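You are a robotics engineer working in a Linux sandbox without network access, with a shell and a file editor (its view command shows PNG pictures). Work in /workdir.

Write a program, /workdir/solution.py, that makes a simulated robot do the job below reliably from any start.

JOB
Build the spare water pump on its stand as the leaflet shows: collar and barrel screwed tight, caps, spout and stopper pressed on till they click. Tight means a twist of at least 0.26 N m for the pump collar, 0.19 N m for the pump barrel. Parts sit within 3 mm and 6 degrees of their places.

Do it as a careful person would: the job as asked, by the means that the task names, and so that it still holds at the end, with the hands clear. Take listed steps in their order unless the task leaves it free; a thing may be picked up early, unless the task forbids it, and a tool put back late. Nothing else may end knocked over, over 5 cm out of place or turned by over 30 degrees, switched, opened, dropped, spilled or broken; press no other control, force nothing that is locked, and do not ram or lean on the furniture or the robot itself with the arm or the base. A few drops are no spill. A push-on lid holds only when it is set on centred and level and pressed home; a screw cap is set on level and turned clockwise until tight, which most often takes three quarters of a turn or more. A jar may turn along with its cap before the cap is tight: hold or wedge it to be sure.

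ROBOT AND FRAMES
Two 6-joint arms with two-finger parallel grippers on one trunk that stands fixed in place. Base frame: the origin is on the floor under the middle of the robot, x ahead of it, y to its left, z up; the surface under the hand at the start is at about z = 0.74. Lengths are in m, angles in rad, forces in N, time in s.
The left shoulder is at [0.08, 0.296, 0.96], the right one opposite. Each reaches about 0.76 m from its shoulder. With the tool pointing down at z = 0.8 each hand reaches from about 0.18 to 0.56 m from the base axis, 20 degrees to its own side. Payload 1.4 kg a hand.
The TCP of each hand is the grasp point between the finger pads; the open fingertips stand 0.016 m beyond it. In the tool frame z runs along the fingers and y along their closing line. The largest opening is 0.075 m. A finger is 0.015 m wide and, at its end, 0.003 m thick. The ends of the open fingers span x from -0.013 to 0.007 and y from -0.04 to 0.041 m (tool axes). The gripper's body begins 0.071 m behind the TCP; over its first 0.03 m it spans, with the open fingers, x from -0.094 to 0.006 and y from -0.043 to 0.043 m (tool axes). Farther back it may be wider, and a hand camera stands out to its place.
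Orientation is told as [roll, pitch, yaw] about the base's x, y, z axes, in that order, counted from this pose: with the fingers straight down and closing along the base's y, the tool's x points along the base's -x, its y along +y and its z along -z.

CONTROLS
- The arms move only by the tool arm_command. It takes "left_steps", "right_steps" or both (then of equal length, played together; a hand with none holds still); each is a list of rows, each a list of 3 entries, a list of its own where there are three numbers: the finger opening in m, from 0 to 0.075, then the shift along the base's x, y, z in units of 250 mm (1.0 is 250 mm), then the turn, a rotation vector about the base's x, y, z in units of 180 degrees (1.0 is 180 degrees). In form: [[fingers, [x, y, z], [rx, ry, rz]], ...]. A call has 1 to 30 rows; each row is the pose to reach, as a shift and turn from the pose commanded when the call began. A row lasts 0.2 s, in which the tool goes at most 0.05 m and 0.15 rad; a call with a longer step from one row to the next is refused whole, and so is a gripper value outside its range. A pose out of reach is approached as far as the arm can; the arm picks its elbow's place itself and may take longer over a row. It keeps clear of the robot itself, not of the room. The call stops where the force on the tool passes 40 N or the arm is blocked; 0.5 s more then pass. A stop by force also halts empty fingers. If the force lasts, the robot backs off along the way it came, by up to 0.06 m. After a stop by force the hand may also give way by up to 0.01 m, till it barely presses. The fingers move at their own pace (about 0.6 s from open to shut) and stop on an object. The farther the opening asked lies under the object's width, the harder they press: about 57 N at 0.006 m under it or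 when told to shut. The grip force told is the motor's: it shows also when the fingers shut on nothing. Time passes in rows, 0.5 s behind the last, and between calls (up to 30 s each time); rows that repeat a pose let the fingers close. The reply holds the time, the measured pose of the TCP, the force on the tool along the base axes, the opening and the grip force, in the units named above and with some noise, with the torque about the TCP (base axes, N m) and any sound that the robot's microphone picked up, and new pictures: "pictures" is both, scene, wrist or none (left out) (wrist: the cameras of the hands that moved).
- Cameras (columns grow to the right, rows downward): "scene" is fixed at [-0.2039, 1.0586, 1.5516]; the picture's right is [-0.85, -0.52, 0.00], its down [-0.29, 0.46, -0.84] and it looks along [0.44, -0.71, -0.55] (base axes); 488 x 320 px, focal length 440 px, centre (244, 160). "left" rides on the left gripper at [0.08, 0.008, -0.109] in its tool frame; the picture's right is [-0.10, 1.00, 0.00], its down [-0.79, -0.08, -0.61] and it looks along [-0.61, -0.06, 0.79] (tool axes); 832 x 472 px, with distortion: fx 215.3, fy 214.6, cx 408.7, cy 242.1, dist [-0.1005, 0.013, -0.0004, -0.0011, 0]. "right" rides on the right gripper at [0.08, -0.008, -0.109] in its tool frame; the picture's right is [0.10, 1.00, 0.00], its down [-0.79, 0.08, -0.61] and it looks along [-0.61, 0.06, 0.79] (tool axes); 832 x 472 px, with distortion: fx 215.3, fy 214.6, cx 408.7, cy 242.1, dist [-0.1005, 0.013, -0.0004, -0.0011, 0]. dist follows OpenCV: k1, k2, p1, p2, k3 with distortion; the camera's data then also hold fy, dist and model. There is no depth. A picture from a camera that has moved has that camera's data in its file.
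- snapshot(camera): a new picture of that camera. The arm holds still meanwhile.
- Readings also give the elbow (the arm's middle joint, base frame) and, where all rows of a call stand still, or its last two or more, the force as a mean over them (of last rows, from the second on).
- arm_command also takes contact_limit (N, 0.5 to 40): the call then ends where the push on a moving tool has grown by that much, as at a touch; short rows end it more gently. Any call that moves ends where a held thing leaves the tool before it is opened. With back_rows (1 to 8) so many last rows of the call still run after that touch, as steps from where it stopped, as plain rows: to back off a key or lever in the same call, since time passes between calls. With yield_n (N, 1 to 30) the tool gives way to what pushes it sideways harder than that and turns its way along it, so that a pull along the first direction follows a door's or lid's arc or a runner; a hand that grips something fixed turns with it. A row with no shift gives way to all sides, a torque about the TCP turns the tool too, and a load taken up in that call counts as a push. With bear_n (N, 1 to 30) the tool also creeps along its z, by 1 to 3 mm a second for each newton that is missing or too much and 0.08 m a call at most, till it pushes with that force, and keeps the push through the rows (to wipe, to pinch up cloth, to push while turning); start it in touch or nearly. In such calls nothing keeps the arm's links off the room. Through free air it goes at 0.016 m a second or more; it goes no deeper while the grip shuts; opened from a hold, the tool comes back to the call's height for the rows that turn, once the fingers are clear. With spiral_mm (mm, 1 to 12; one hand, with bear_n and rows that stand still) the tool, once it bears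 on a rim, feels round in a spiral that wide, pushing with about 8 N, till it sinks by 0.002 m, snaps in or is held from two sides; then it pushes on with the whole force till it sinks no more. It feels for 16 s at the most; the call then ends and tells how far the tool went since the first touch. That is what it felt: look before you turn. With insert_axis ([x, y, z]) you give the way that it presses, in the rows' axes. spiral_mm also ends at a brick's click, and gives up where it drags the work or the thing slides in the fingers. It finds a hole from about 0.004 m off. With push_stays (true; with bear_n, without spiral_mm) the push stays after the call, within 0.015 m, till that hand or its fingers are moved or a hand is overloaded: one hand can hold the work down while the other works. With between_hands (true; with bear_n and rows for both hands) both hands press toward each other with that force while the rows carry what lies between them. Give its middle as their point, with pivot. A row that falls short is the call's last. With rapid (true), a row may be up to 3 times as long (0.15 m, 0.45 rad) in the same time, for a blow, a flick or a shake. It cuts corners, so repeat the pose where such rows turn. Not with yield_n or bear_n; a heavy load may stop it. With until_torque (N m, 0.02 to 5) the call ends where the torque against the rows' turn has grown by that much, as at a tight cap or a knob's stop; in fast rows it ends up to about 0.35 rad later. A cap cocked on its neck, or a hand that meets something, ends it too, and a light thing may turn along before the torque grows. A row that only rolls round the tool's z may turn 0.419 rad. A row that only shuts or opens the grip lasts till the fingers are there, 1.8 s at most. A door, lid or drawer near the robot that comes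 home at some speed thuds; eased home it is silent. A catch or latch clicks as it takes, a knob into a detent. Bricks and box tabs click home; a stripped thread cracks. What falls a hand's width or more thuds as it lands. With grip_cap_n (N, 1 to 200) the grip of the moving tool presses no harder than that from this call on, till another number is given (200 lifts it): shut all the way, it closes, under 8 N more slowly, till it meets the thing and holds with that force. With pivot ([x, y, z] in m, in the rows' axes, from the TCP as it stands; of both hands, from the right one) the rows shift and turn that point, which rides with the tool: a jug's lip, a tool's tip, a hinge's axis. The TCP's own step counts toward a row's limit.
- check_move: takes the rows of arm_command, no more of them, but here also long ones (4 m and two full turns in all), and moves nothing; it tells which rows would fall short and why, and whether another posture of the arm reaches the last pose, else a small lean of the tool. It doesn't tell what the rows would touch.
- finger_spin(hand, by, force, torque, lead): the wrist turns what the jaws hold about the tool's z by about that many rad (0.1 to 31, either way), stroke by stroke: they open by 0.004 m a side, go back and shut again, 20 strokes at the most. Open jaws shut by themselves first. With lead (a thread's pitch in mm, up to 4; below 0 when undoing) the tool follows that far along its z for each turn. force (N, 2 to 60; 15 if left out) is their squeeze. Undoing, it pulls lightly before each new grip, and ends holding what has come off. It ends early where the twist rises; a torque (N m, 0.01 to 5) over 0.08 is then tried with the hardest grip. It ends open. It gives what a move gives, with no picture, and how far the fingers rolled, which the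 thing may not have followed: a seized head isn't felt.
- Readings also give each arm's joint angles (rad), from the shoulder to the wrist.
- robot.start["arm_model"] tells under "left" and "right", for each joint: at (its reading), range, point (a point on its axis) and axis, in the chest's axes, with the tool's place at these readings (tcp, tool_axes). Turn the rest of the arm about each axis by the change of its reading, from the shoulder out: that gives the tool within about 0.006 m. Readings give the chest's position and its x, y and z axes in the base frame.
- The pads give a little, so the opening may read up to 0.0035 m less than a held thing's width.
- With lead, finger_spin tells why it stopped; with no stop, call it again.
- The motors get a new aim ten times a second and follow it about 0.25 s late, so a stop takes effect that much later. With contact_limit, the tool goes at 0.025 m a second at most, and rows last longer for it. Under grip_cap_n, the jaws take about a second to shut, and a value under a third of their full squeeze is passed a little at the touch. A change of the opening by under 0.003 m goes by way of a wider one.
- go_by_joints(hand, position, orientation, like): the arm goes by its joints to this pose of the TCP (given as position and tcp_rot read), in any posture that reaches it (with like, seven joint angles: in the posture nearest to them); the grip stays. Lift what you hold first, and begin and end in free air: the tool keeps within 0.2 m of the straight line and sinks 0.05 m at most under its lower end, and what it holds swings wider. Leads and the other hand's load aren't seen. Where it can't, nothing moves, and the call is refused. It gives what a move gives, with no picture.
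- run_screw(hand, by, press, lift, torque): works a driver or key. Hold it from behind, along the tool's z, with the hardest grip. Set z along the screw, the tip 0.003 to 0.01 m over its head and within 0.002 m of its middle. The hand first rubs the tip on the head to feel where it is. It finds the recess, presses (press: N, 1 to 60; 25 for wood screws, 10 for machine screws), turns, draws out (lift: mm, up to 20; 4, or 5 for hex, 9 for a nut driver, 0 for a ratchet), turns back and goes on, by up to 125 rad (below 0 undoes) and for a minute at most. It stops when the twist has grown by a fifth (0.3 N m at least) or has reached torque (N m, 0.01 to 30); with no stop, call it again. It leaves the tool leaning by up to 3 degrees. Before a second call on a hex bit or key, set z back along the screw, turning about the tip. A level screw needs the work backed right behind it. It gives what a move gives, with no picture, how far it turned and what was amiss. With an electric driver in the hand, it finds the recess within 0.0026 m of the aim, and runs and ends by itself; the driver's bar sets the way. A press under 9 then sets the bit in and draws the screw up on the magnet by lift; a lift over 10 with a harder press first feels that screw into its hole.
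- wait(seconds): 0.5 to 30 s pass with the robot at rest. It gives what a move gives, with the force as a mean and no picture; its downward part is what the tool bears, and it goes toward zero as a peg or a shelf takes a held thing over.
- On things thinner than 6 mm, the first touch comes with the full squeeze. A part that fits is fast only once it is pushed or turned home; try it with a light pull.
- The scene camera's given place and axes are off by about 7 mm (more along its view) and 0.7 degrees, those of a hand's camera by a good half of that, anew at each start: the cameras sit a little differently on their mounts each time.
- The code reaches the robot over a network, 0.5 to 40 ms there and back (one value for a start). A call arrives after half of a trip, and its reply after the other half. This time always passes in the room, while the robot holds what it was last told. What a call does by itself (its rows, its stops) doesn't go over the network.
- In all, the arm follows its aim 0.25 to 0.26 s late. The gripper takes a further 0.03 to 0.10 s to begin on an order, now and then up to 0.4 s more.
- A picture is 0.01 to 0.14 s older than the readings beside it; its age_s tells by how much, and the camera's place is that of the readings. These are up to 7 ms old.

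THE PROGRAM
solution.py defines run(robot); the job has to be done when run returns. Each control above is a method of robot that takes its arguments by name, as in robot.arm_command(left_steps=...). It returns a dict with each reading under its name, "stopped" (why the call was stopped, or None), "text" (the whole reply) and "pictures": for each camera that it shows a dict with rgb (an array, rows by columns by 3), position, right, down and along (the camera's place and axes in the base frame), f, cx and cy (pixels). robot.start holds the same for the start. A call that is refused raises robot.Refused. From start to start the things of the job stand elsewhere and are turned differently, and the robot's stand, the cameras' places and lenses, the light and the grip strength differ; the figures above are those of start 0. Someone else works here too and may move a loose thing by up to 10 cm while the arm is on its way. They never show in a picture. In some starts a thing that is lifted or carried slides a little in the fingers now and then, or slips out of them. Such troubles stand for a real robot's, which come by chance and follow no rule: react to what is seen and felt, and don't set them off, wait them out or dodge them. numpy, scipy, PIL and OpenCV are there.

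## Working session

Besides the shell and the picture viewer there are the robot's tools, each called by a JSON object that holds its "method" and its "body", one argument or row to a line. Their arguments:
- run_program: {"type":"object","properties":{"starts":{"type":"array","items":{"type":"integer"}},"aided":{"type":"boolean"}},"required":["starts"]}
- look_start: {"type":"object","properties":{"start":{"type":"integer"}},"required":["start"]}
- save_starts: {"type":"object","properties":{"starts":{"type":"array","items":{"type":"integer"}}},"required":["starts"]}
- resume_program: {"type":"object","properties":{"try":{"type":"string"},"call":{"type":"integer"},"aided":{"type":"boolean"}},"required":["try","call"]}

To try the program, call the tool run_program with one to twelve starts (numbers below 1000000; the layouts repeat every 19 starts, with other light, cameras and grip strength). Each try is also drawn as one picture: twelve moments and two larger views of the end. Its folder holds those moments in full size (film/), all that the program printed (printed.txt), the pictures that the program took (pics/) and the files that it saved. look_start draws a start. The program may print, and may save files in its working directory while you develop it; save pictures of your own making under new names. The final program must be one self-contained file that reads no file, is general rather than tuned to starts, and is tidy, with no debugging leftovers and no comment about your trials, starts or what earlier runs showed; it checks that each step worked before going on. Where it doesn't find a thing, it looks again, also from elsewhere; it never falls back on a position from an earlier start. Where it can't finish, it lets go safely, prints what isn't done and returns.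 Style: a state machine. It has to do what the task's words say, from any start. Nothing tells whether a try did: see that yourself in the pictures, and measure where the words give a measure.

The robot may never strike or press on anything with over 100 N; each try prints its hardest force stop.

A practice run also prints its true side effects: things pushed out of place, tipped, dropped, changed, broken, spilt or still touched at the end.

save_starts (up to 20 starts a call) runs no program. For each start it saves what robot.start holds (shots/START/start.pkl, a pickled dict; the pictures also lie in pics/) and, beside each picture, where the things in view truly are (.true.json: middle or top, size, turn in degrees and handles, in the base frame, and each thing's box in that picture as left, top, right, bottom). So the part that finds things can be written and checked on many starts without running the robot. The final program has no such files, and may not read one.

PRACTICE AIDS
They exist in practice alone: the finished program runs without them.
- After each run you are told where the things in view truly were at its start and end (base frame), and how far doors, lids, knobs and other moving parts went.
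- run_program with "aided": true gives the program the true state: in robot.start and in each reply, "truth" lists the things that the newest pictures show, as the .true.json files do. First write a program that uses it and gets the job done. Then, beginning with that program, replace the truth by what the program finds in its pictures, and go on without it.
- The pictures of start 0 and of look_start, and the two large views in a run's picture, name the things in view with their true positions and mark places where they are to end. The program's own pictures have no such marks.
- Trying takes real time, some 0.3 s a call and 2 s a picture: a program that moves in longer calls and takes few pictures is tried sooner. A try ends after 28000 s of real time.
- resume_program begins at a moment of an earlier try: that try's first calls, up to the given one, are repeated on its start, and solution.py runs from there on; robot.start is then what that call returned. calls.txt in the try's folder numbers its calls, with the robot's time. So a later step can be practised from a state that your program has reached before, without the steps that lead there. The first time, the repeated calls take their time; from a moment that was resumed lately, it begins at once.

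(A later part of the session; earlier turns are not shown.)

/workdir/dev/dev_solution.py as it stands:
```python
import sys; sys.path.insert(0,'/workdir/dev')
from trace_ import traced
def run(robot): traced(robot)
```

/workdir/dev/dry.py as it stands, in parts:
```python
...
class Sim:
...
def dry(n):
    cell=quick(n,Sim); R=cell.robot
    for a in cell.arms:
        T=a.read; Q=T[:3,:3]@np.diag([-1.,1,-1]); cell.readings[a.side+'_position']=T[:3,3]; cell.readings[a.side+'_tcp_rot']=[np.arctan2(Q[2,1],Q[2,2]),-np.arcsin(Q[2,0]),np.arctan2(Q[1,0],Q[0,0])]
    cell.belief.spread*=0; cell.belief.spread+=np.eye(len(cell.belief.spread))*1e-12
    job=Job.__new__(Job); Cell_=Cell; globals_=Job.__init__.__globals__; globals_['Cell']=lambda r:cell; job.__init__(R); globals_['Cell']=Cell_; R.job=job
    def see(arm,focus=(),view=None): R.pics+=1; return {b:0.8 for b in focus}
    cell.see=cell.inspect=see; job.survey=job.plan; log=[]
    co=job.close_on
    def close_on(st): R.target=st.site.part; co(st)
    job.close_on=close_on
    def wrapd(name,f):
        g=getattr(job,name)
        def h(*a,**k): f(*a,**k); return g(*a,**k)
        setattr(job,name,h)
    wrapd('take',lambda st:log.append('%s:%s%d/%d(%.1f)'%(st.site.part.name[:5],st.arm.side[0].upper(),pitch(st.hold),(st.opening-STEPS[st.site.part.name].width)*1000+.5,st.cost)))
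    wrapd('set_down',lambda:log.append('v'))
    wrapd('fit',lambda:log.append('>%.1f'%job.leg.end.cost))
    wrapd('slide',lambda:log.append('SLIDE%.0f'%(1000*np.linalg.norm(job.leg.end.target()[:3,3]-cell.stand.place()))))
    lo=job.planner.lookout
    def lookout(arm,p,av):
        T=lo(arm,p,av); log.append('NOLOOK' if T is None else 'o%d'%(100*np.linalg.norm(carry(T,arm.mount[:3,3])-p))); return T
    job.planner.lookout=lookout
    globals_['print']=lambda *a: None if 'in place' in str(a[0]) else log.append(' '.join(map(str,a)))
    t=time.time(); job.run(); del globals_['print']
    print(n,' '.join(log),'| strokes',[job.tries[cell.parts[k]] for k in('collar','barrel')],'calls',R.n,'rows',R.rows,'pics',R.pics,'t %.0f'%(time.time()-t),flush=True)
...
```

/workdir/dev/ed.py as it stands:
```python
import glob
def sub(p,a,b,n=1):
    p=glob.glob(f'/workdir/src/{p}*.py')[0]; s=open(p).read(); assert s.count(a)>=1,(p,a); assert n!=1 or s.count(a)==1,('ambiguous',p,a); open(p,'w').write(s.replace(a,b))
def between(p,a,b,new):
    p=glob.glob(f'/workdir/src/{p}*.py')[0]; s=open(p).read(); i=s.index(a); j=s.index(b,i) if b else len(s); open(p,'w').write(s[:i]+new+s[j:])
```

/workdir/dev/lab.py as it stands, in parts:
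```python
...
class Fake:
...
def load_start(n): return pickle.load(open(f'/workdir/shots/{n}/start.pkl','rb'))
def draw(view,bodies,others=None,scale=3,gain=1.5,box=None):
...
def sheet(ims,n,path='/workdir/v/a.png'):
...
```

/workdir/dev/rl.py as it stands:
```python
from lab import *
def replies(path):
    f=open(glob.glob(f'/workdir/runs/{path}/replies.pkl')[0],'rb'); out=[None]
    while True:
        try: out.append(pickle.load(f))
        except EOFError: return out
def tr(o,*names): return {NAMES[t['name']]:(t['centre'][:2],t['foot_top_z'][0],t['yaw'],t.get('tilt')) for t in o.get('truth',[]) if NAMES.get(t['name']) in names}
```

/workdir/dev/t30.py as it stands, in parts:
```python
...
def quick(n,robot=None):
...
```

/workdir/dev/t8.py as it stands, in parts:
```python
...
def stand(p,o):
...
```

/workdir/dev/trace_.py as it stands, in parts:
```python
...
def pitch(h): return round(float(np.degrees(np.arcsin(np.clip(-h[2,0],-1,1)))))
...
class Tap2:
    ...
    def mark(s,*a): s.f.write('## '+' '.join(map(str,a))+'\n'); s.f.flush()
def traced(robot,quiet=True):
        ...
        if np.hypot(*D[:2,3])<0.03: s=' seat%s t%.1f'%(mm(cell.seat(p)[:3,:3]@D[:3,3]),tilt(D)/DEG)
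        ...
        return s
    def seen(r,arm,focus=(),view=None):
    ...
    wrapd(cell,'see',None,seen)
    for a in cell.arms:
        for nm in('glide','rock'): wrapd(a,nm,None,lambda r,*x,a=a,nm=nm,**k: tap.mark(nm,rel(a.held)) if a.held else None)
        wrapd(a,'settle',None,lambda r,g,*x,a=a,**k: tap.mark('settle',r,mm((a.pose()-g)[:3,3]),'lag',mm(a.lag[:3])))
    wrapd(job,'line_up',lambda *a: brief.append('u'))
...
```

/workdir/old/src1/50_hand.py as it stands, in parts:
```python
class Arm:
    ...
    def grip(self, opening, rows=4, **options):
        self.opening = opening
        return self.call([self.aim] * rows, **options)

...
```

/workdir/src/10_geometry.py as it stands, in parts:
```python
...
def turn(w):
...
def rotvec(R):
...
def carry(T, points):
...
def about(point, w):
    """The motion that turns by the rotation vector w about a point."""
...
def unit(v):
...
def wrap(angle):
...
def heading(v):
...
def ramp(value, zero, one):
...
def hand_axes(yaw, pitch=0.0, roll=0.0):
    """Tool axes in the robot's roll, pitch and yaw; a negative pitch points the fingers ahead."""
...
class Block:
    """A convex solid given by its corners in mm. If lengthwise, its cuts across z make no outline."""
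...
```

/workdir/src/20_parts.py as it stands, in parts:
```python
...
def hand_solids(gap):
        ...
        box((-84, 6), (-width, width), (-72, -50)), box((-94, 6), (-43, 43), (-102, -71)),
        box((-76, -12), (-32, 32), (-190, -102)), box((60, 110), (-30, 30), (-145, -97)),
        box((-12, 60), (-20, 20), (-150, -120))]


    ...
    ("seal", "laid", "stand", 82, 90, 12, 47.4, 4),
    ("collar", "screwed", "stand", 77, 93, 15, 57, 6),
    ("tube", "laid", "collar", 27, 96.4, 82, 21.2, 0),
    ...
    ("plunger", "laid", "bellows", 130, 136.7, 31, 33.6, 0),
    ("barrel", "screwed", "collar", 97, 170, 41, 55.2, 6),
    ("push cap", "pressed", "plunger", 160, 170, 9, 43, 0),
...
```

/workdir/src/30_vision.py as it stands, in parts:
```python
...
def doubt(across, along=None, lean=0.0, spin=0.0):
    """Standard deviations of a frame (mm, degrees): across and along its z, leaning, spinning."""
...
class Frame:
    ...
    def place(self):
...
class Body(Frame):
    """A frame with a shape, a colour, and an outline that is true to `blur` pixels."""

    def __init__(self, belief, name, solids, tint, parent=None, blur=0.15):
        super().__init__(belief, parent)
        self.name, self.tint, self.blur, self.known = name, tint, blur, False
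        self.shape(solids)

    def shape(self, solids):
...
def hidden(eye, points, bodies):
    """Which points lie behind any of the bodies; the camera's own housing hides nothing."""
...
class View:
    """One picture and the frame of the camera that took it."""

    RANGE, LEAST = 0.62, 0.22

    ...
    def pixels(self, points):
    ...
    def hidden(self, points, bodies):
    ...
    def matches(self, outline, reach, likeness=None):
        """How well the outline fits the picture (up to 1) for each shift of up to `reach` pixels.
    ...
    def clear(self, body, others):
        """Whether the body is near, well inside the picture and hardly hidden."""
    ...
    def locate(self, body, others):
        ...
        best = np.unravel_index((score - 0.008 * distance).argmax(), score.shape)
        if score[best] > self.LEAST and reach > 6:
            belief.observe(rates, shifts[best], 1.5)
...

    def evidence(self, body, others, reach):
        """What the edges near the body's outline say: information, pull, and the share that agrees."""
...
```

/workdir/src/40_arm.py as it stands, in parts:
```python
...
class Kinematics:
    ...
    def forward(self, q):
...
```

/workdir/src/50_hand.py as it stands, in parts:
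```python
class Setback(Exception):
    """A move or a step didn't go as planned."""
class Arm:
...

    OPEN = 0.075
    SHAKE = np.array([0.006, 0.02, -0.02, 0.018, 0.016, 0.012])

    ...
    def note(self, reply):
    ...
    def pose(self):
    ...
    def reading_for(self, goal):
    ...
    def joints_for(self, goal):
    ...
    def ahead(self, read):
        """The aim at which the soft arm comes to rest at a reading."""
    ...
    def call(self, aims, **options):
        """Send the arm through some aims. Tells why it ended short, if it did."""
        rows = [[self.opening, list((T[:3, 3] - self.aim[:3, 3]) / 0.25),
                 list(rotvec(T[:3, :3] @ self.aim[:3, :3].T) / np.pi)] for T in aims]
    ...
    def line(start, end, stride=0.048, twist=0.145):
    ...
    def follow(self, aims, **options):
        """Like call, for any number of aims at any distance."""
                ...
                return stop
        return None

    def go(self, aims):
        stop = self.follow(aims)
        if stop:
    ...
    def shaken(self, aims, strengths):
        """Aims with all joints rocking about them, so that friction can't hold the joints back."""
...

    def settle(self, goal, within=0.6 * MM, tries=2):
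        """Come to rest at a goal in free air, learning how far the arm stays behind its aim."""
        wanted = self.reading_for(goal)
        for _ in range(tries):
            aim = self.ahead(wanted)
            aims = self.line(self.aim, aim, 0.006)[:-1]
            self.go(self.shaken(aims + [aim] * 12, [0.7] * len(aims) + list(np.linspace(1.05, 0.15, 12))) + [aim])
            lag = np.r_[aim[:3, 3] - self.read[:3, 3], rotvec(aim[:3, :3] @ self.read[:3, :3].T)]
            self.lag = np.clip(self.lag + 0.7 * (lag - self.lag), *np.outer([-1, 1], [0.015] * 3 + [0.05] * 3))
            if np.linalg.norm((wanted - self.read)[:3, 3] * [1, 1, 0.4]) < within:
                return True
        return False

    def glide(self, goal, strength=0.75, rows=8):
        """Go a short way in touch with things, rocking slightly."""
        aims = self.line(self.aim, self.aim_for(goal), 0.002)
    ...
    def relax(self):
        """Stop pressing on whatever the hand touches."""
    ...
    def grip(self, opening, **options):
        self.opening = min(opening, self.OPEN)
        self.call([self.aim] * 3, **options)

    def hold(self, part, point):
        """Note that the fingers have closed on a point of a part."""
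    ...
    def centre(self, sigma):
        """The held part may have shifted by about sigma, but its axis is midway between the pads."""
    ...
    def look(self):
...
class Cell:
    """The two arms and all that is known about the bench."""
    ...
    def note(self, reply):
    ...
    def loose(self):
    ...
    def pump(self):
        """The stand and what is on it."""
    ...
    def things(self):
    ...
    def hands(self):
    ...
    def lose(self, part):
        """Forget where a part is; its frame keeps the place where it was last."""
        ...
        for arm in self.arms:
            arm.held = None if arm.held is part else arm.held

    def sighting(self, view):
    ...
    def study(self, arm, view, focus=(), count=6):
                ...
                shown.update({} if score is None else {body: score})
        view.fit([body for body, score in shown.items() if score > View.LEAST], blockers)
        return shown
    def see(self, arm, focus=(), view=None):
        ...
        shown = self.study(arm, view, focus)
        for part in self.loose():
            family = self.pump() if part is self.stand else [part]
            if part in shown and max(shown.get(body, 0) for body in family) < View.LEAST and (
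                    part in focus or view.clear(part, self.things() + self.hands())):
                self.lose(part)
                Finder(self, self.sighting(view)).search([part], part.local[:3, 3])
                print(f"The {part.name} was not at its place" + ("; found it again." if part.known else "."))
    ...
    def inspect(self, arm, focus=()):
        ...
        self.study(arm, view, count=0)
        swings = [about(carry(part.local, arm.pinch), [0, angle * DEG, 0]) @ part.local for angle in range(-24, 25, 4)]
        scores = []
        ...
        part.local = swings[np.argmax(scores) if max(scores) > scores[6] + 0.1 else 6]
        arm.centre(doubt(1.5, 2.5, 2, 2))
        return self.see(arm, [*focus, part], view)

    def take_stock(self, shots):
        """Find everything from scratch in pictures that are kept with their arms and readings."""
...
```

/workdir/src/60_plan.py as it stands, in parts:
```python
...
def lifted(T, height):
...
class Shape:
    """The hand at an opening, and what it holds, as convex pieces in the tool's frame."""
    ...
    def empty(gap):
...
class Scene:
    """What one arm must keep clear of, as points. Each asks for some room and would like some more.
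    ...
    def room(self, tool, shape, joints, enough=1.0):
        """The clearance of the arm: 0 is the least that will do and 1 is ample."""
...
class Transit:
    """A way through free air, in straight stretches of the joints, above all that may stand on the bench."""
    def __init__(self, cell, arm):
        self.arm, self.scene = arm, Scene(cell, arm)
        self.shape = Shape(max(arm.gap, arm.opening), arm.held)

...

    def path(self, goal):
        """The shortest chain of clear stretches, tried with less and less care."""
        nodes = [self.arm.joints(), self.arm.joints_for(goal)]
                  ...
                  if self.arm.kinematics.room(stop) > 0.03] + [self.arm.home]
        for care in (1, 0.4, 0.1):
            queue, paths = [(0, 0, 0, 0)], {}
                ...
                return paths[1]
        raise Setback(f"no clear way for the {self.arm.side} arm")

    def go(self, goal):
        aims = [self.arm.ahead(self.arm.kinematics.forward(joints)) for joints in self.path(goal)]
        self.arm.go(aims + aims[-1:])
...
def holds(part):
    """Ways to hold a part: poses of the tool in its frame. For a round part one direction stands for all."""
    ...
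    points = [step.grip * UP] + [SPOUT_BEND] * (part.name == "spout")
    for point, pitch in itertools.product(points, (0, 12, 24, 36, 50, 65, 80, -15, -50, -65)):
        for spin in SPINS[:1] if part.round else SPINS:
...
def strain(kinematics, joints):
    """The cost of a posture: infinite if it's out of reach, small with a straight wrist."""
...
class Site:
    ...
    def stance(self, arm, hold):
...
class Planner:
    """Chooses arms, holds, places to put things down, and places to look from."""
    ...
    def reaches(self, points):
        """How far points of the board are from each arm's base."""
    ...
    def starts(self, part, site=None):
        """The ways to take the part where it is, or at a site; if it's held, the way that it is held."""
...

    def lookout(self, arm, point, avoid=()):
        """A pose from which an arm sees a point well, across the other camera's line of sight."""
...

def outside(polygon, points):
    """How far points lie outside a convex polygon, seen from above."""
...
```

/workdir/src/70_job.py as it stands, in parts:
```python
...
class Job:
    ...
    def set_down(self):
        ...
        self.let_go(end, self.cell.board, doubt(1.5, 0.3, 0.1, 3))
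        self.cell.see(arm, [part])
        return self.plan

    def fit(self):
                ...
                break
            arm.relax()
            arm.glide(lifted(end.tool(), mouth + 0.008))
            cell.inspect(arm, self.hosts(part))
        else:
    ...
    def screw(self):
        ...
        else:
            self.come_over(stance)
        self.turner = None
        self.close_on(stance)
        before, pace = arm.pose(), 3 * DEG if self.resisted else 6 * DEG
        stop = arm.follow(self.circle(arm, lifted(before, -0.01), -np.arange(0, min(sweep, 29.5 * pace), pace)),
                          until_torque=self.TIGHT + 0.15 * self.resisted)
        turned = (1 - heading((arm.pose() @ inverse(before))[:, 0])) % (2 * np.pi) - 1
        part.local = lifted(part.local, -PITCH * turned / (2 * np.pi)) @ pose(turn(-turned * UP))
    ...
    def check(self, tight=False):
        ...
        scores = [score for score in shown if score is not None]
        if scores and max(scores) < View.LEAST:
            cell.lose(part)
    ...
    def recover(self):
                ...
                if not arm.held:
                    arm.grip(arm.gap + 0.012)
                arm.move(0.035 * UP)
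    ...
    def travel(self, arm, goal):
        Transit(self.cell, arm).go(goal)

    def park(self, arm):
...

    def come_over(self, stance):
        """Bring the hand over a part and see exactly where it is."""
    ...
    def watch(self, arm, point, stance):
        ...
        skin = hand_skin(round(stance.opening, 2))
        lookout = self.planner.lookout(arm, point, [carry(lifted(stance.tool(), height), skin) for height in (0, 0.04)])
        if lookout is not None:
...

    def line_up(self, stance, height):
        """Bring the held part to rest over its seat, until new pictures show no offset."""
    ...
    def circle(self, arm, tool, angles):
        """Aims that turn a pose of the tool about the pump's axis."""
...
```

{"method": "run_program", "body": {
  "starts": [0,5]
}}

```text
start 0: the program ran to its end; ended at 320 s after 72 calls; force stops 0; side effects: none; picture: runs/029_start0/film.png
truly, at the start (base frame, m): pump stand middle [0.428, 0.158, 0.794], turned -179.0 degrees; neck seal middle [0.293, 0.393, 0.754], turned 64.0 degrees; dip tube middle [0.223, 0.268, 0.791], turned 111.0 degrees; valve pin middle [0.248, 0.33, 0.758], turned 155.0 degrees; coil spring middle [0.269, 0.205, 0.766], turned -142.0 degrees; pump bellows middle [0.275, 0.085, 0.769], turned -76.0 degrees; pump plunger middle [0.336, 0.032, 0.769], turned 179.0 degrees; pump collar middle [0.475, 0.396, 0.766], turned -108.0 degrees; valve cap middle [0.292, 0.143, 0.76], turned 155.0 degrees; pump barrel middle [0.403, -0.029, 0.774], turned -94.0 degrees; push cap middle [0.324, -0.077, 0.758], turned -34.0 degrees; pump spout middle [0.308, -0.141, 0.784], turned -90.0 degrees; vent stopper middle [0.217, 0.069, 0.761], turned 55.0 degrees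; pump board middle [0.342, 0.099, 0.759], turned -90.0 degrees; pump leaflet middle [0.665, 0.138, 0.873], turned -90.0 degrees
truly, at the end (base frame, m): pump stand middle [0.428, 0.158, 0.794], turned -179.0 degrees; neck seal middle [0.293, 0.393, 0.754], turned 64.0 degrees; dip tube middle [0.223, 0.268, 0.791], turned 111.0 degrees; valve pin middle [0.248, 0.33, 0.758], turned 155.0 degrees; coil spring middle [0.269, 0.205, 0.766], turned -142.0 degrees; pump bellows middle [0.275, 0.085, 0.769], turned -76.0 degrees; pump plunger middle [0.336, 0.032, 0.769], turned 179.0 degrees; pump collar middle [0.475, 0.396, 0.766], turned -108.0 degrees; valve cap middle [0.292, 0.143, 0.76], turned 155.0 degrees; pump barrel middle [0.403, -0.029, 0.774], turned -94.0 degrees; push cap middle [0.324, -0.077, 0.758], turned -34.0 degrees; pump spout middle [0.308, -0.141, 0.784], turned -90.0 degrees; vent stopper middle [0.217, 0.069, 0.761], turned 55.0 degrees; pump leaflet middle [0.665, 0.138, 0.873], turned -90.0 degrees; pump board middle [0.342, 0.099, 0.759], turned -90.0 degrees
old mean [-0.91  0.58 -1.58] sd [0.54 0.28 0.46] q [-0.7  1.5  4.1 -1.  -0.6 -1.4] [1.1 1.  1.7 1.2 1.2 1.8]
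long mean [-1.11  0.21 -1.82] sd [0.56 0.75 0.44] q [-0.   0.8  6.1 -3.  -1.9 -2.3] [2.  1.6 2.1 2.1 1.5 1.5]
mid mean [-1.27  0.43 -1.15] sd [0.48 0.46 0.76] q [-0.6  0.6  3.7  0.9 -1.6 -0.1] [1.4 1.  2.4 2.4 2.2 2. ]
fast mean [-0.94  0.37 -0.75] sd [0.65 0.52 0.24] q [-0.4 -0.4  3.6 -0.1 -1.3 -2. ] [1.5 1.6 3.2 3.2 2.1 0.8]
oneway mean [-0.88 -0.06  0.29] sd [0.88 0.55 1.24] q [ 0.3 -4.3  5.4 -2.1 -1.7 -1.1] [2.  3.3 2.9 1.9 1.8 2.8]
old mean [-0.95  0.47 -3.07] sd [0.53 0.83 0.81] q [-0.6  3.   6.4 -3.2 -0.6 -1.3] [1.4 2.5 2.9 1.7 1.2 1. ]
long mean [-0.7   0.55 -2.18] sd [0.53 0.72 0.91] q [-1.   0.4  7.4 -5.4 -1.4 -4.1] [1.3 1.1 3.7 2.5 3.1 2. ]
mid mean [-0.59  0.79 -2.05] sd [0.52 0.75 1.18] q [-1.   1.1  6.  -3.8  0.5 -1.6] [1.5 2.8 1.5 1.  2.2 1.8]
fast mean [-1.04  0.83 -1.83] sd [0.48 0.43 1.11] q [-1.4 -0.6  7.4 -3.2 -1.  -2. ] [1.3 1.  4.  3.2 1.9 1.1]
oneway mean [-1.11  0.13 -0.21] sd [0.51 0.48 1.5 ] q [-0.4 -2.8  4.6 -0.3 -2.7 -3. ] [1.7 3.3 2.8 2.4 2.5 1.8]

start 5: the program ran to its end; ended at 320 s after 72 calls; force stops 0; side effects: none; picture: runs/029_start5/film.png
truly, at the start (base frame, m): pump stand middle [0.426, 0.161, 0.794], turned -90.0 degrees; neck seal middle [0.51, 0.277, 0.754], turned -8.0 degrees; dip tube middle [0.256, 0.41, 0.791], turned 7.0 degrees; valve pin middle [0.395, 0.568, 0.758], turned -123.0 degrees; coil spring middle [0.318, 0.399, 0.766], turned -47.0 degrees; pump bellows middle [0.24, 0.132, 0.769], turned 135.0 degrees; pump plunger middle [0.287, 0.02, 0.769], turned -114.0 degrees; pump collar middle [0.417, 0.38, 0.766], turned -73.0 degrees; valve cap middle [0.501, 0.444, 0.76], turned 72.0 degrees; pump barrel middle [0.466, 0.036, 0.774], turned -24.0 degrees; push cap middle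 [0.312, 0.304, 0.758], turned -176.0 degrees; pump spout middle [0.34, -0.079, 0.784], turned -90.0 degrees; vent stopper middle [0.364, -0.204, 0.761], turned -43.0 degrees; pump board middle [0.376, 0.161, 0.759], turned -90.0 degrees; pump leaflet middle [0.695, 0.225, 0.873], turned -93.0 degrees
truly, at the end (base frame, m): pump stand middle [0.426, 0.161, 0.794], turned -90.0 degrees; neck seal middle [0.51, 0.277, 0.754], turned -8.0 degrees; dip tube middle [0.256, 0.41, 0.791], turned 7.0 degrees; valve pin middle [0.395, 0.568, 0.758], turned -123.0 degrees; coil spring middle [0.318, 0.399, 0.766], turned -47.0 degrees; pump bellows middle [0.24, 0.132, 0.769], turned 135.0 degrees; pump plunger middle [0.287, 0.02, 0.769], turned -114.0 degrees; pump collar middle [0.417, 0.38, 0.766], turned -73.0 degrees; valve cap middle [0.501, 0.444, 0.76], turned 72.0 degrees; pump barrel middle [0.466, 0.036, 0.774], turned -24.0 degrees; push cap middle [0.312, 0.304, 0.758], turned -176.0 degrees; pump spout middle [0.34, -0.079, 0.784], turned -90.0 degrees; vent stopper middle [0.364, -0.204, 0.761], turned -43.0 degrees; pump leaflet middle [0.695, 0.225, 0.873], turned -93.0 degrees; pump board middle [0.376, 0.161, 0.759], turned -90.0 degrees
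old mean [-0.71  0.31 -1.58] sd [0.74 0.51 0.74] q [ 0.2  2.7  2.2 -0.2  0.7  0.2] [0.9 1.7 2.7 1.9 0.9 1.2]
long mean [-0.92  0.12 -1.8 ] sd [0.64 0.31 0.74] q [ 0.4  1.6  4.7 -2.4 -0.2  0.1] [1.3 0.6 2.9 3.  1.  1.7]
mid mean [-0.96  0.78 -1.13] sd [0.65 0.37 0.62] q [-0.7  1.6  2.1  1.9  0.9  1.3] [1.4 1.  2.9 2.3 2.4 1. ]
fast mean [-1.11  0.12 -1.43] sd [0.66 0.39 0.57] q [ 0.6  1.7  3.1  0.3 -0.3  0.3] [1.  0.7 2.5 3.2 1.2 1.1]
oneway mean [-1.68 -0.28 -0.41] sd [0.26 0.29 0.52] q [ 2.2 -0.4  2.2  3.5  0.3  1.1] [1.2 2.8 4.3 4.6 1.9 1.5]
old mean [-0.27  0.57 -2.63] sd [0.39 0.61 1.14] q [-1.   5.2  1.5 -0.7 -0.1 -0.9] [1.2 3.  2.8 1.9 1.3 1.3]
long mean [-0.1   0.24 -1.37] sd [0.58 0.55 1.21] q [-0.7  2.8  0.6 -0.5 -0.8 -1. ] [1.3 2.  3.  2.1 1.2 1.9]
mid mean [-0.69  0.39 -1.1 ] sd [0.41 0.46 0.76] q [-0.5  1.6  1.1  1.7 -0.4 -0.3] [1.5 1.8 2.5 3.3 2.  1.7]
fast mean [-0.54  0.73 -1.43] sd [0.24 0.41 0.34] q [-1.2  2.3  1.3  1.1 -0.1 -0.6] [0.9 1.1 0.8 1.1 2.1 1.2]
oneway mean [-1.41  0.18 -0.43] sd [0.53 0.43 2.04] q [ 0.8 -0.1  1.   4.7  0.6 -1.1] [1.4 4.3 3.9 2.9 2.8 2.2]
```

```bash
cd /workdir; cp dev/dev_solution.py solution.py; cd dev; python - <<'E'
from ed import *
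sub('20','("collar", "screwed", "stand", 77, 93, 15, 57, 6)','("collar", "screwed", "stand", 77, 93, 12, 57, 6)')
sub('20','("barrel", "screwed", "collar", 97, 170, 41, 55.2, 6)','("barrel", "screwed", "collar", 97, 170, 38, 55.2, 6)')
between('50','    def settle(self','    def glide','''    def settle(self, goal, within=0.6 * MM, tries=2):
        """Come to rest at a goal in free air, learning how far the arm stays behind its aim."""
        wanted = self.reading_for(goal)
        for _ in range(tries):
            aim = self.ahead(wanted)
            aims = self.line(self.aim, aim, 0.006)[:-1]
            self.go(self.shaken(aims + [aim] * 12, [0.7] * len(aims) + list(np.linspace(1.05, 0.15, 12))) + [aim])
            miss = np.r_[(wanted - self.read)[:3, 3], rotvec(wanted[:3, :3] @ self.read[:3, :3].T)]
            if miss[2] < -9 * MM or np.hypot(*miss[:2]) > 10 * MM:
                raise Setback(f"something is in the way of the {self.side} hand")
            self.lag += miss * (0.4 + 0.5 * ramp(abs(miss) / ([MM] * 3 + [0.004] * 3), 1, 4))
            if np.linalg.norm(miss[:3] * [1, 1, 0.4]) < within:
                return

''')
sub('50','''    def hold(self, part, point):''','''    def release(self, opening):
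        """Open the fingers, but not against anything that stands beside them."""
        before = self.gap
        self.grip(opening)
        if self.gap < self.opening - 3 * MM:
            self.grip((before + self.gap) / 2)

    def hold(self, part, point):''')
sub('30','''        self.name, self.tint, self.blur, self.known = name, tint, blur, False
''','''        self.name, self.tint, self.blur, self.known = name, tint, blur, False
        self.least = 0.14 if name == "stand" else 0.22
''')
sub('30','''    """A frame with a shape, a colour, and an outline that is true to `blur` pixels."""''','''    """A frame with a shape, a colour, and an outline that is true to `blur` pixels and matches by `least` or more."""''')
sub('30',"RANGE, LEAST = 0.62, 0.22","RANGE = 0.62")
sub('30',"score[best] > self.LEAST and","score[best] > body.least and")
sub('30','''    def evidence(self''','''    def choose(self, body, places, others, margin):
        """Move the body to the one of some places in its parent's frame that shows clearly better than its own."""
        places, scores = [body.local] + places, []
        for body.local in places:
            outline = self.outline(body, others)
            scores.append(self.matches(outline, 10).max() if len(outline) > 10 else 0)
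        body.local = places[np.argmax(scores) if max(scores) > scores[0] + margin else 0]

    def evidence(self''')
sub('50',"if score > View.LEAST]","if score > body.least]")
between('50','''        for part in self.loose():
            family''','''                self.lose(part)
                Finder''','''        for part in self.loose():
            family = [body for body in (self.pump() if part is self.stand else [part]) if body in shown]
            if family and all(shown[body] < body.least for body in family) and (
                    set(family) & set(focus) or view.clear(part, self.things() + self.hands())):
''')
between('50','''        swings = [about''','''        arm.centre(doubt(1.5''','''        view.choose(part, [about(carry(part.local, arm.pinch), [0, angle * DEG, 0]) @ part.local
                           for angle in range(-26, 27, 4)], self.hands(), 0.1)
''')
sub('50','''    def take_stock(self, shots):''','''    def find_spin(self, arm, part):
        """See a part that has been turned on the pump."""
        view = arm.look()
        if not part.round:
            view.choose(part, [part.local @ pose(turn(angle * DEG * UP)) for angle in range(-84, 85, 8)],
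                        self.things() + self.hands(), 0.06)
        return self.see(arm, [part], view)

    def take_stock(self, shots):''')
sub('70',"if scores and max(scores) < View.LEAST:","if scores and max(scores) < part.least:")
sub('70','''            cell.see(arm, [part])
        else:
            self.come_over(stance)''','''            cell.find_spin(arm, part)
        else:
            self.come_over(stance, cell.find_spin)''')
sub('70','''        stop = arm.follow(self.circle(arm, lifted(before, -0.01), -np.arange(0, min(sweep, 29.5 * pace), pace)),
                          until_torque=self.TIGHT + 0.15 * self.resisted)
''','''        aims = self.circle(arm, lifted(before, -0.01), -np.arange(pace, min(sweep, 29.5 * pace), pace))
        aims[0][:3, :3] = turn(-pace * UP) @ arm.aim[:3, :3]
        stop = arm.call(aims, until_torque=self.TIGHT + 0.15 * self.resisted)
''')
sub('70','''        arm.relax()
        arm.grip(stance.opening)
        resisted''','''        arm.relax()
        arm.release(stance.opening)
        resisted''')
sub('70','''        arm.held = None
        arm.grip(stance.opening)''','''        arm.held = None
        arm.release(stance.opening)''')
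sub('70',"arm.grip(arm.gap + 0.012)","arm.release(arm.gap + 0.014)")
sub('70','''                arm.relax()
                if not arm.held:''','''                arm.opening = arm.opening if arm.held else max(arm.opening, arm.gap + MM)
                arm.relax()
                if not arm.held:''')
sub('70','''    def come_over(self, stance):''','''    def come_over(self, stance, look):''')
sub('70','''            cell.see(arm, [part])
            if not part.known or''','''            look(arm, part)
            if not (part.known and cell.stand.known) or''')
sub('70',"        self.come_over(stance)\n        self.close_on","        self.come_over(stance, lambda arm, part: self.cell.see(arm, [part]))\n        self.close_on")
sub('50',"self.opening = min(opening, self.OPEN)\n        self.call","self.opening = opening\n        self.call")
sub('50',"rows = [[self.opening,","rows = [[min(self.opening, self.OPEN),")
sub('50',"if self.gap < self.opening - 3 * MM:","if self.gap < min(opening, self.OPEN) - 3 * MM:")
sub('60',"self.shape = Shape(max(arm.gap, arm.opening), arm.held)","self.shape = Shape(min(max(arm.gap, arm.opening), Arm.OPEN), arm.held)")
# lookouts
between('60','    def lookout(self','def outside','''    def lookouts(self, arm, point, avoid):
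        """Poses from which an arm sees a point well, across the other camera's line of sight; the best come first."""
        cell, other = self.cell, self.cell.other(arm)
        across, options = heading(other.camera.place() - point), []
        for bearing, distance, height, aside in itertools.product(
                np.arange(24) * 15 * DEG, (0.22, 0.27, 0.33), np.array([15, 28, 45]) * DEG, (0, -0.65, 0.65)):
            axes = hand_axes(bearing + np.pi + aside, height - 70 * DEG)
            eye = point + distance * turn(bearing * UP) @ [np.cos(height), 0, np.sin(height)]
            tool = pose(axes, eye - axes @ arm.mount[:3, 3])
            joints = arm.kinematics.joints(tool)
            price = (strain(arm.kinematics, joints) + 0.6 * abs(joints - arm.home)[0] + 12 * distance + height
                     + 2.2 * np.cos(bearing - across) ** 2 + 0.3 * abs(aside))
            options += [Hold(price, tool)] if price < np.inf else []
        scene, shape, found = Scene(cell, arm, close=avoid), Shape.empty(Arm.NARROW), []
        around = point + 0.012 * np.vstack([np.eye(3), -np.eye(3)])
        blockers = [body for body in cell.things() + [other.fingers, other.hand] if body is not other.held]
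        for price, tool in sorted(options, key=cost):
            joints, eye = arm.joints_for(tool), carry(tool, arm.mount[:3, 3])
            if (arm.kinematics.room(joints) > 0.05 and carry(tool, shape.corners)[:, 2].min() > Scene.HIGHEST + 0.02
                    and scene.room(tool, shape, joints, 2.5) >= 2.5):
                found.append(Hold(price + 6 * hidden(eye, around + 0.03 * unit(eye - point), blockers).mean(), tool))
            if len(found) > 8 and sorted(found, key=cost)[8].cost < price:
                break
        return [option.tool for option in sorted(found, key=cost)]


''')
sub('50',"    OPEN = 0.075\n","    OPEN, NARROW = 0.075, 0.03\n")
between('70',"        lookout = self.planner.lookout","    def line_up",'''        lookouts = self.planner.lookouts(arm, point, [carry(lifted(stance.tool(), height), skin) for height in (0, 0.04)])
        arm.opening = Arm.NARROW
        transit = Transit(self.cell, arm)
        transit.go(next(filter(None, (transit.path(goal, (1,)) for goal in lookouts[:12:2])), []))

''')
sub('70','''        Transit(self.cell, arm).go(goal)
''','''        transit = Transit(self.cell, arm)
        path = transit.path(goal)
        if not path:
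            raise Setback(f"the {arm.side} arm has no clear way")
        transit.go(path)
''')
sub('60','''    def path(self, goal):
        """The shortest chain of clear stretches, tried with less and less care."""''','''    def path(self, goal, cares=(1, 0.4, 0.1)):
        """The shortest chain of clear stretches, tried with less and less care; None if there is none."""''')
sub('60',"for care in (1, 0.4, 0.1):","for care in cares:")
sub('60','''        raise Setback(f"no clear way for the {self.arm.side} arm")

    def go(self, goal):
        aims = [self.arm.ahead(self.arm.kinematics.forward(joints)) for joints in self.path(goal)]''','''        return None

    def go(self, path):
        aims = [self.arm.ahead(self.arm.kinematics.forward(joints)) for joints in path]''')
s=open('dry.py').read()
s=s.replace("lo=job.planner.lookout\n","lo=job.planner.lookouts\n").replace("""T=lo(arm,p,av); log.append('NOLOOK' if T is None else 'o%d'%(100*np.linalg.norm(carry(T,arm.mount[:3,3])-p))); return T
    job.planner.lookout=lookout""","""return lo(arm,p,av)
    wa=job.watch
    def watch(arm,p,st): wa(arm,p,st); d=arm.camera.place()-p; log.append('o%d/%d'%(100*np.linalg.norm(d),abs(wrap(heading(d)-heading(st.arm.camera.place()-p)))/DEG))
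    job.watch=watch""").replace("cell.see=cell.inspect=see;","cell.see=cell.inspect=see; cell.find_spin=lambda a,p:see(a,[p]);").replace("job.survey=job.plan;","job.survey=job.plan; job.PATIENCE=5;")
open('dry.py','w').write(s)
s=open('trace_.py').read()
s=s.replace("tap.mark('settle',r,","tap.mark('settle',")
open('trace_.py','w').write(s)
E
cat > t33.py <<'E'
from t30 import *
for n,name in ((10,'stopper'),(15,'collar'),(13,'barrel'),(2,'seal'),(10,'push cap')):
    cell=quick(n); P=Planner(cell); p=cell.parts[name]
    for k in STEPS:
        if k==name: break
        if k!='stand': cell.parts[k].known=False
    S=P.starts(p); print(n,name,len(holds(p)),p.place(),P.reaches(p.local[:3,3]),[(s.arm.side[0],pitch(s.hold),round(float(s.cost),1)) for s in sorted(S,key=cost)][:8])
    print({k:round(float(np.linalg.norm(q.place()-p.place())),3) for k,q in cell.parts.items() if q.known and 0<np.linalg.norm(q.place()-p.place())<0.12})
E
python t33.py
```

```text
10 stopper 10 [0.2108 0.0518 0.749 ] [0.2905 0.3826] [('r', -15, 0.7), ('l', -15, 0.8), ('l', 0, 0.8), ('r', 0, 0.8), ('l', 50, 2.8)]
{}
15 collar 104 [0.6736 0.4945 0.7399] [0.6438 1.0039] []
{}
13 barrel 10 [ 0.2027 -0.2042  0.7489] [0.524  0.1717] [('r', 0, 1.0), ('r', -15, 1.1), ('l', 50, 2.0)]
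{}
2 seal 10 [ 0.1803 -0.0011  0.7491] [0.3242 0.3223] [('r', -15, 1.0), ('l', -15, 1.0)]
{}
10 push cap 10 [ 0.2297 -0.0109  0.749 ] [0.3543 0.3351] [('r', -15, 1.8), ('l', -15, 2.4), ('r', 0, 2.5), ('l', 0, 2.5), ('l', 36, 3.4), ('r', 36, 3.6)]
{'stopper': 0.065}
```

```bash
cd /workdir/dev; python - <<'E'
from ed import *
sub('20',"box((60, 110), (-30, 30), (-145, -97)),","\n        Block([(x, y, z) for x, z in ((99, -95), (113, -114), (80, -145), (58, -122)) for y in (-30, 30)]),")
sub('60',"(0, 12, 24, 36, 50, 65, 80, -15, -50, -65)","(0, 12, 24, 36, 44, 52, 65, 80, -15, -50, -65)")
E
cat >> rl.py <<'E'
def unpack(o):
    o=dict(o); o['pictures']={c:{a:(cv2.imdecode(b,1) if a=='rgb' else b) for a,b in p.items()} for c,p in (o.get('pictures') or {}).items()}; return o
E
python - <<'E'
from rl import *
R=replies('028_start0'); cell=Cell(Fake(load_start(0))); L,A=cell.arms
ims=[]
for i in (26,52):
    cell.note(R[i-1][2]); v=A.view(unpack(R[i][2])); ims.append(draw(v,[L.hand,L.fingers],scale=1.5,gain=2.2,box=(200,100,640,472)))
sheet(ims,2)
E
```

```text
(no output)
```

View /workdir/v/a.png

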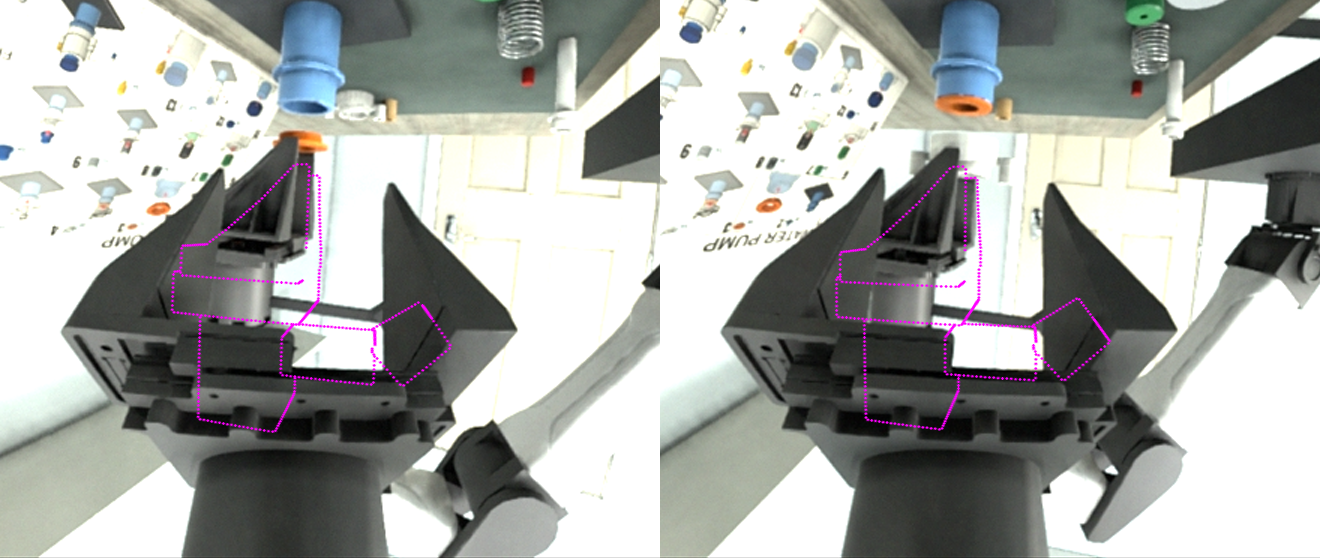

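```bash
cd /workdir/dev; python - <<'E'
from ed import *
sub('20',"box((-12, 60), (-20, 20), (-150, -120))","box((-12, 65), (-20, 20), (-135, -100))")
E
(python dry.py 1 2 3 10 11 13 14 15 > /tmp/dry.txt 2>&1 &)
```

```text
(no output)
```

{"method": "run_program", "body": {
  "starts": [0],
  "aided": true
}}

```text
start 0: the program ran to its end; ended at 1229 s after 489 calls; force stops 0; side effects: none; picture: runs/030_start0/film.png
truly, at the start (base frame, m): pump stand middle [0.428, 0.158, 0.794], turned -179.0 degrees; neck seal middle [0.293, 0.393, 0.754], turned 64.0 degrees; dip tube middle [0.223, 0.268, 0.791], turned 111.0 degrees; valve pin middle [0.248, 0.33, 0.758], turned 155.0 degrees; coil spring middle [0.269, 0.205, 0.766], turned -142.0 degrees; pump bellows middle [0.275, 0.085, 0.769], turned -76.0 degrees; pump plunger middle [0.336, 0.032, 0.769], turned 179.0 degrees; pump collar middle [0.475, 0.396, 0.766], turned -108.0 degrees; valve cap middle [0.292, 0.143, 0.76], turned 155.0 degrees; pump barrel middle [0.403, -0.029, 0.774], turned -94.0 degrees; push cap middle [0.324, -0.077, 0.758], turned -34.0 degrees; pump spout middle [0.308, -0.141, 0.784], turned -90.0 degrees; vent stopper middle [0.217, 0.069, 0.761], turned 55.0 degrees; pump board middle [0.342, 0.099, 0.759], turned -90.0 degrees; pump leaflet middle [0.665, 0.138, 0.873], turned -90.0 degrees
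truly, at the end (base frame, m): pump stand middle [0.428, 0.157, 0.794], turned -179.0 degrees; pump plunger middle [0.427, 0.156, 0.899], turned -162.0 degrees; pump collar middle [0.426, 0.158, 0.843], turned -113.0 degrees; pump barrel middle [0.428, 0.157, 0.871], turned -72.0 degrees; push cap middle [0.427, 0.156, 0.918], turned -102.0 degrees; pump spout middle [0.377, 0.205, 0.879], turned -156.0 degrees; vent stopper middle [0.272, 0.109, 0.756], turned 151.0 degrees; white lead middle [0.444, -0.49, 0.743]; white plug middle [0.535, -0.454, 0.747], turned -90.0 degrees; white plug middle [0.535, -0.526, 0.747], turned -90.0 degrees; red plug middle [0.54, -0.644, 0.747], turned -90.0 degrees
 seal:L0 u colla:L0 ussssss tube:L12 u pin:L0 u valve:L12 u sprin:L12 ur bello:L12 urr plung:L12 u barre:L12 ussssss push :L12 u spout:L24 u stopp:L12 u <466 Setback: the left arm was stopped: out of reach.> stopp:L12 <483 The stopper was not at its place; found it again.> <484 Setback: the left arm was stopped: stopped in row 10 (left hand): the arm was blocked (forearm on something ou> <489 Setback: no way was found to move the next part.> <489 Setback: no way was found to move the next part.> <489 Setback: no way was found to move the next part.> <489 Setback: no way was found to move the next part.> <489 Setback: no way was found to move the next part.> <489 Not done: stopper.> calls 489 cpu 135 mem 198
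```

```bash
cat /tmp/dry.txt
```

```text
1 seal:L0/18(0.1) >0.0 o33/99 colla:L0/18(0.1) >0.9 o26/110 tube:L12/18(0.1) >0.6 o27/113 pin:L0/18(0.1) >0.0 o53/135 valve:L-15/18(0.7) >0.0 o27/88 sprin:L0/18(0.1) >0.0 o52/135 bello:L12/18(0.1) >0.0 o33/98 plung:R12/18(0.2) >0.0 o32/150 barre:R12/18(0.1) >0.1 o32/165 push :L0/18(0.1) >0.0 o51/135 spout:R12/18(0.7) >0.0 o26/164 stopp:L-15/18(0.8) >0.1 o26/92 The pump is built. | strokes [6, 6] calls 280 rows 3353 pics 108 t 190
2 seal:R-15/18(0.9) >0.1 o27/78 colla:L-15/18(0.7) >1.0 o26/75 tube:L12/18(0.1) >0.6 o26/115 pin:L0/18(0.1) >0.0 o33/116 valve:L12/18(0.1) >0.0 o27/115 sprin:L0/18(0.1) >0.1 o26/93 Setback: no way was found to move the next part. Setback: no way was found to move the next part. Setback: no way was found to move the next part. Not done: bellows, plunger, barrel, push cap, spout, stopper. | strokes [6, 0] calls 146 rows 1758 pics 55 t 71
3 SLIDE155 stand:L12/18(0.3) seal:L0/18(0.1) >0.0 o32/83 colla:L0/18(0.1) >0.7 o26/126 tube:L12/18(0.1) >0.6 o27/112 pin:R12/18(0.2) >0.0 o27/120 Setback: no way was found to move the next part. Setback: no way was found to move the next part. Setback: no way was found to move the next part. Not done: valve cap, spring, bellows, plunger, barrel, push cap, spout, stopper. | strokes [6, 0] calls 124 rows 1472 pics 41 t 38
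10 seal:L-15/18(0.7) >0.1 o26/97 colla:L0/18(0.1) >1.0 o32/94 tube:L12/18(0.2) >0.6 o32/92 pin:L24/18(0.4) >0.0 o26/106 valve:R12/18(0.2) >0.0 o27/111 sprin:L12/18(0.1) >0.0 o26/107 bello:R12/18(0.1) >0.0 o27/81 plung:R12/18(0.2) >0.0 o27/81 barre:R12/18(0.1) >0.1 o27/96 push :R-15/8(2.1) >0.2 o27/93 spout:L12/18(0.7) >0.0 o27/91 Setback: no way was found to move the next part. Setback: no way was found to move the next part. Setback: no way was found to move the next part. Not done: stopper. | strokes [6, 6] calls 272 rows 3324 pics 102 t 81
11 seal:L-15/18(0.9) >0.1 o33/131 colla:L-15/18(0.7) >0.9 o26/78 tube:L12/18(0.1) >0.6 o27/117 pin:L0/18(0.1) >0.0 o21/118 valve:L12/18(0.2) >0.0 o27/102 sprin:L0/18(0.1) >0.0 o26/88 bello:R24/18(0.4) >0.0 o27/115 plung:L12/18(0.1) >0.0 o27/102 barre:L12/18(0.2) >0.0 o27/102 push :R36/18(1.4) >0.0 o27/114 spout:R12/18(0.6) >0.0 o27/115 stopp:L52/18(0.9) >1.4 o27/121 The pump is built. | strokes [6, 6] calls 283 rows 3377 pics 110 t 68
13 SLIDE36 stand:L0/18(0.1) seal:L0/18(0.2) >0.0 o26/93 colla:L0/18(0.1) >1.0 o33/123 tube:L12/18(0.1) >0.6 o26/107 pin:L0/18(0.1) >0.0 o27/78 valve:L0/18(0.2) >0.0 o26/78 sprin:L0/18(0.1) >0.1 o26/78 bello:L0/18(0.2) >0.1 o26/63 plung:R24/18(0.4) >0.0 o26/110 barre:L52/12(1.9) >0.0 Setback: the left arm has no clear way. >0.0 o21/106 push :R36/18(1.5) >0.0 o26/94 spout:R12/18(0.6) >0.0 o33/95 stopp:R0/18(0.1) v stopp:L0/18(0.1) >0.1 o32/67 The pump is built. | strokes [6, 6] calls 312 rows 3662 pics 116 t 95
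14 barre:R12/18(0.1) v SLIDE170 stand:R36/18(0.6) seal:R12/18(0.1) >0.0 o27/93 colla:L36/18(0.8) >0.8 o27/93 Setback: no arm can turn the collar. tube:L36/18(0.6) >0.8 o27/108 pin:L36/18(0.6) >0.0 o27/108 valve:L36/18(0.6) >0.0 o27/93 sprin:L36/18(0.6) >0.0 o27/93 bello:R12/18(0.1) >0.0 o27/93 plung:R12/18(0.1) >0.0 o27/93 barre:R12/18(0.2) >0.0 o27/93 push :R24/18(0.7) >0.0 o27/107 spout:R12/18(0.6) >0.1 o27/92 stopp:R0/18(0.1) >0.1 o33/62 The pump is built. | strokes [7, 6] calls 314 rows 3648 pics 116 t 54
15 bello:L0/18(0.1) v SLIDE120 stand:L12/18(0.1) seal:L12/18(0.2) >0.0 o27/103 colla:L44/8(2.5) >0.9 o26/72 tube:L12/18(0.1) >0.6 o27/118 pin:L12/18(0.2) >0.0 o27/73 valve:L12/18(0.1) >0.0 o27/103 sprin:L12/18(0.1) >0.0 o27/103 bello:L12/18(0.1) >0.0 o27/103 plung:R24/18(0.4) >0.0 o26/114 barre:R24/18(0.4) >0.0 o27/114 Setback: no arm can turn the barrel. push :L12/18(0.2) >0.0 o27/88 spout:R24/18(0.4) >0.1 o27/113 stopp:L44/18(0.8) >0.4 o26/121 The pump is built. | strokes [6, 7] calls 316 rows 3701 pics 116 t 59
```

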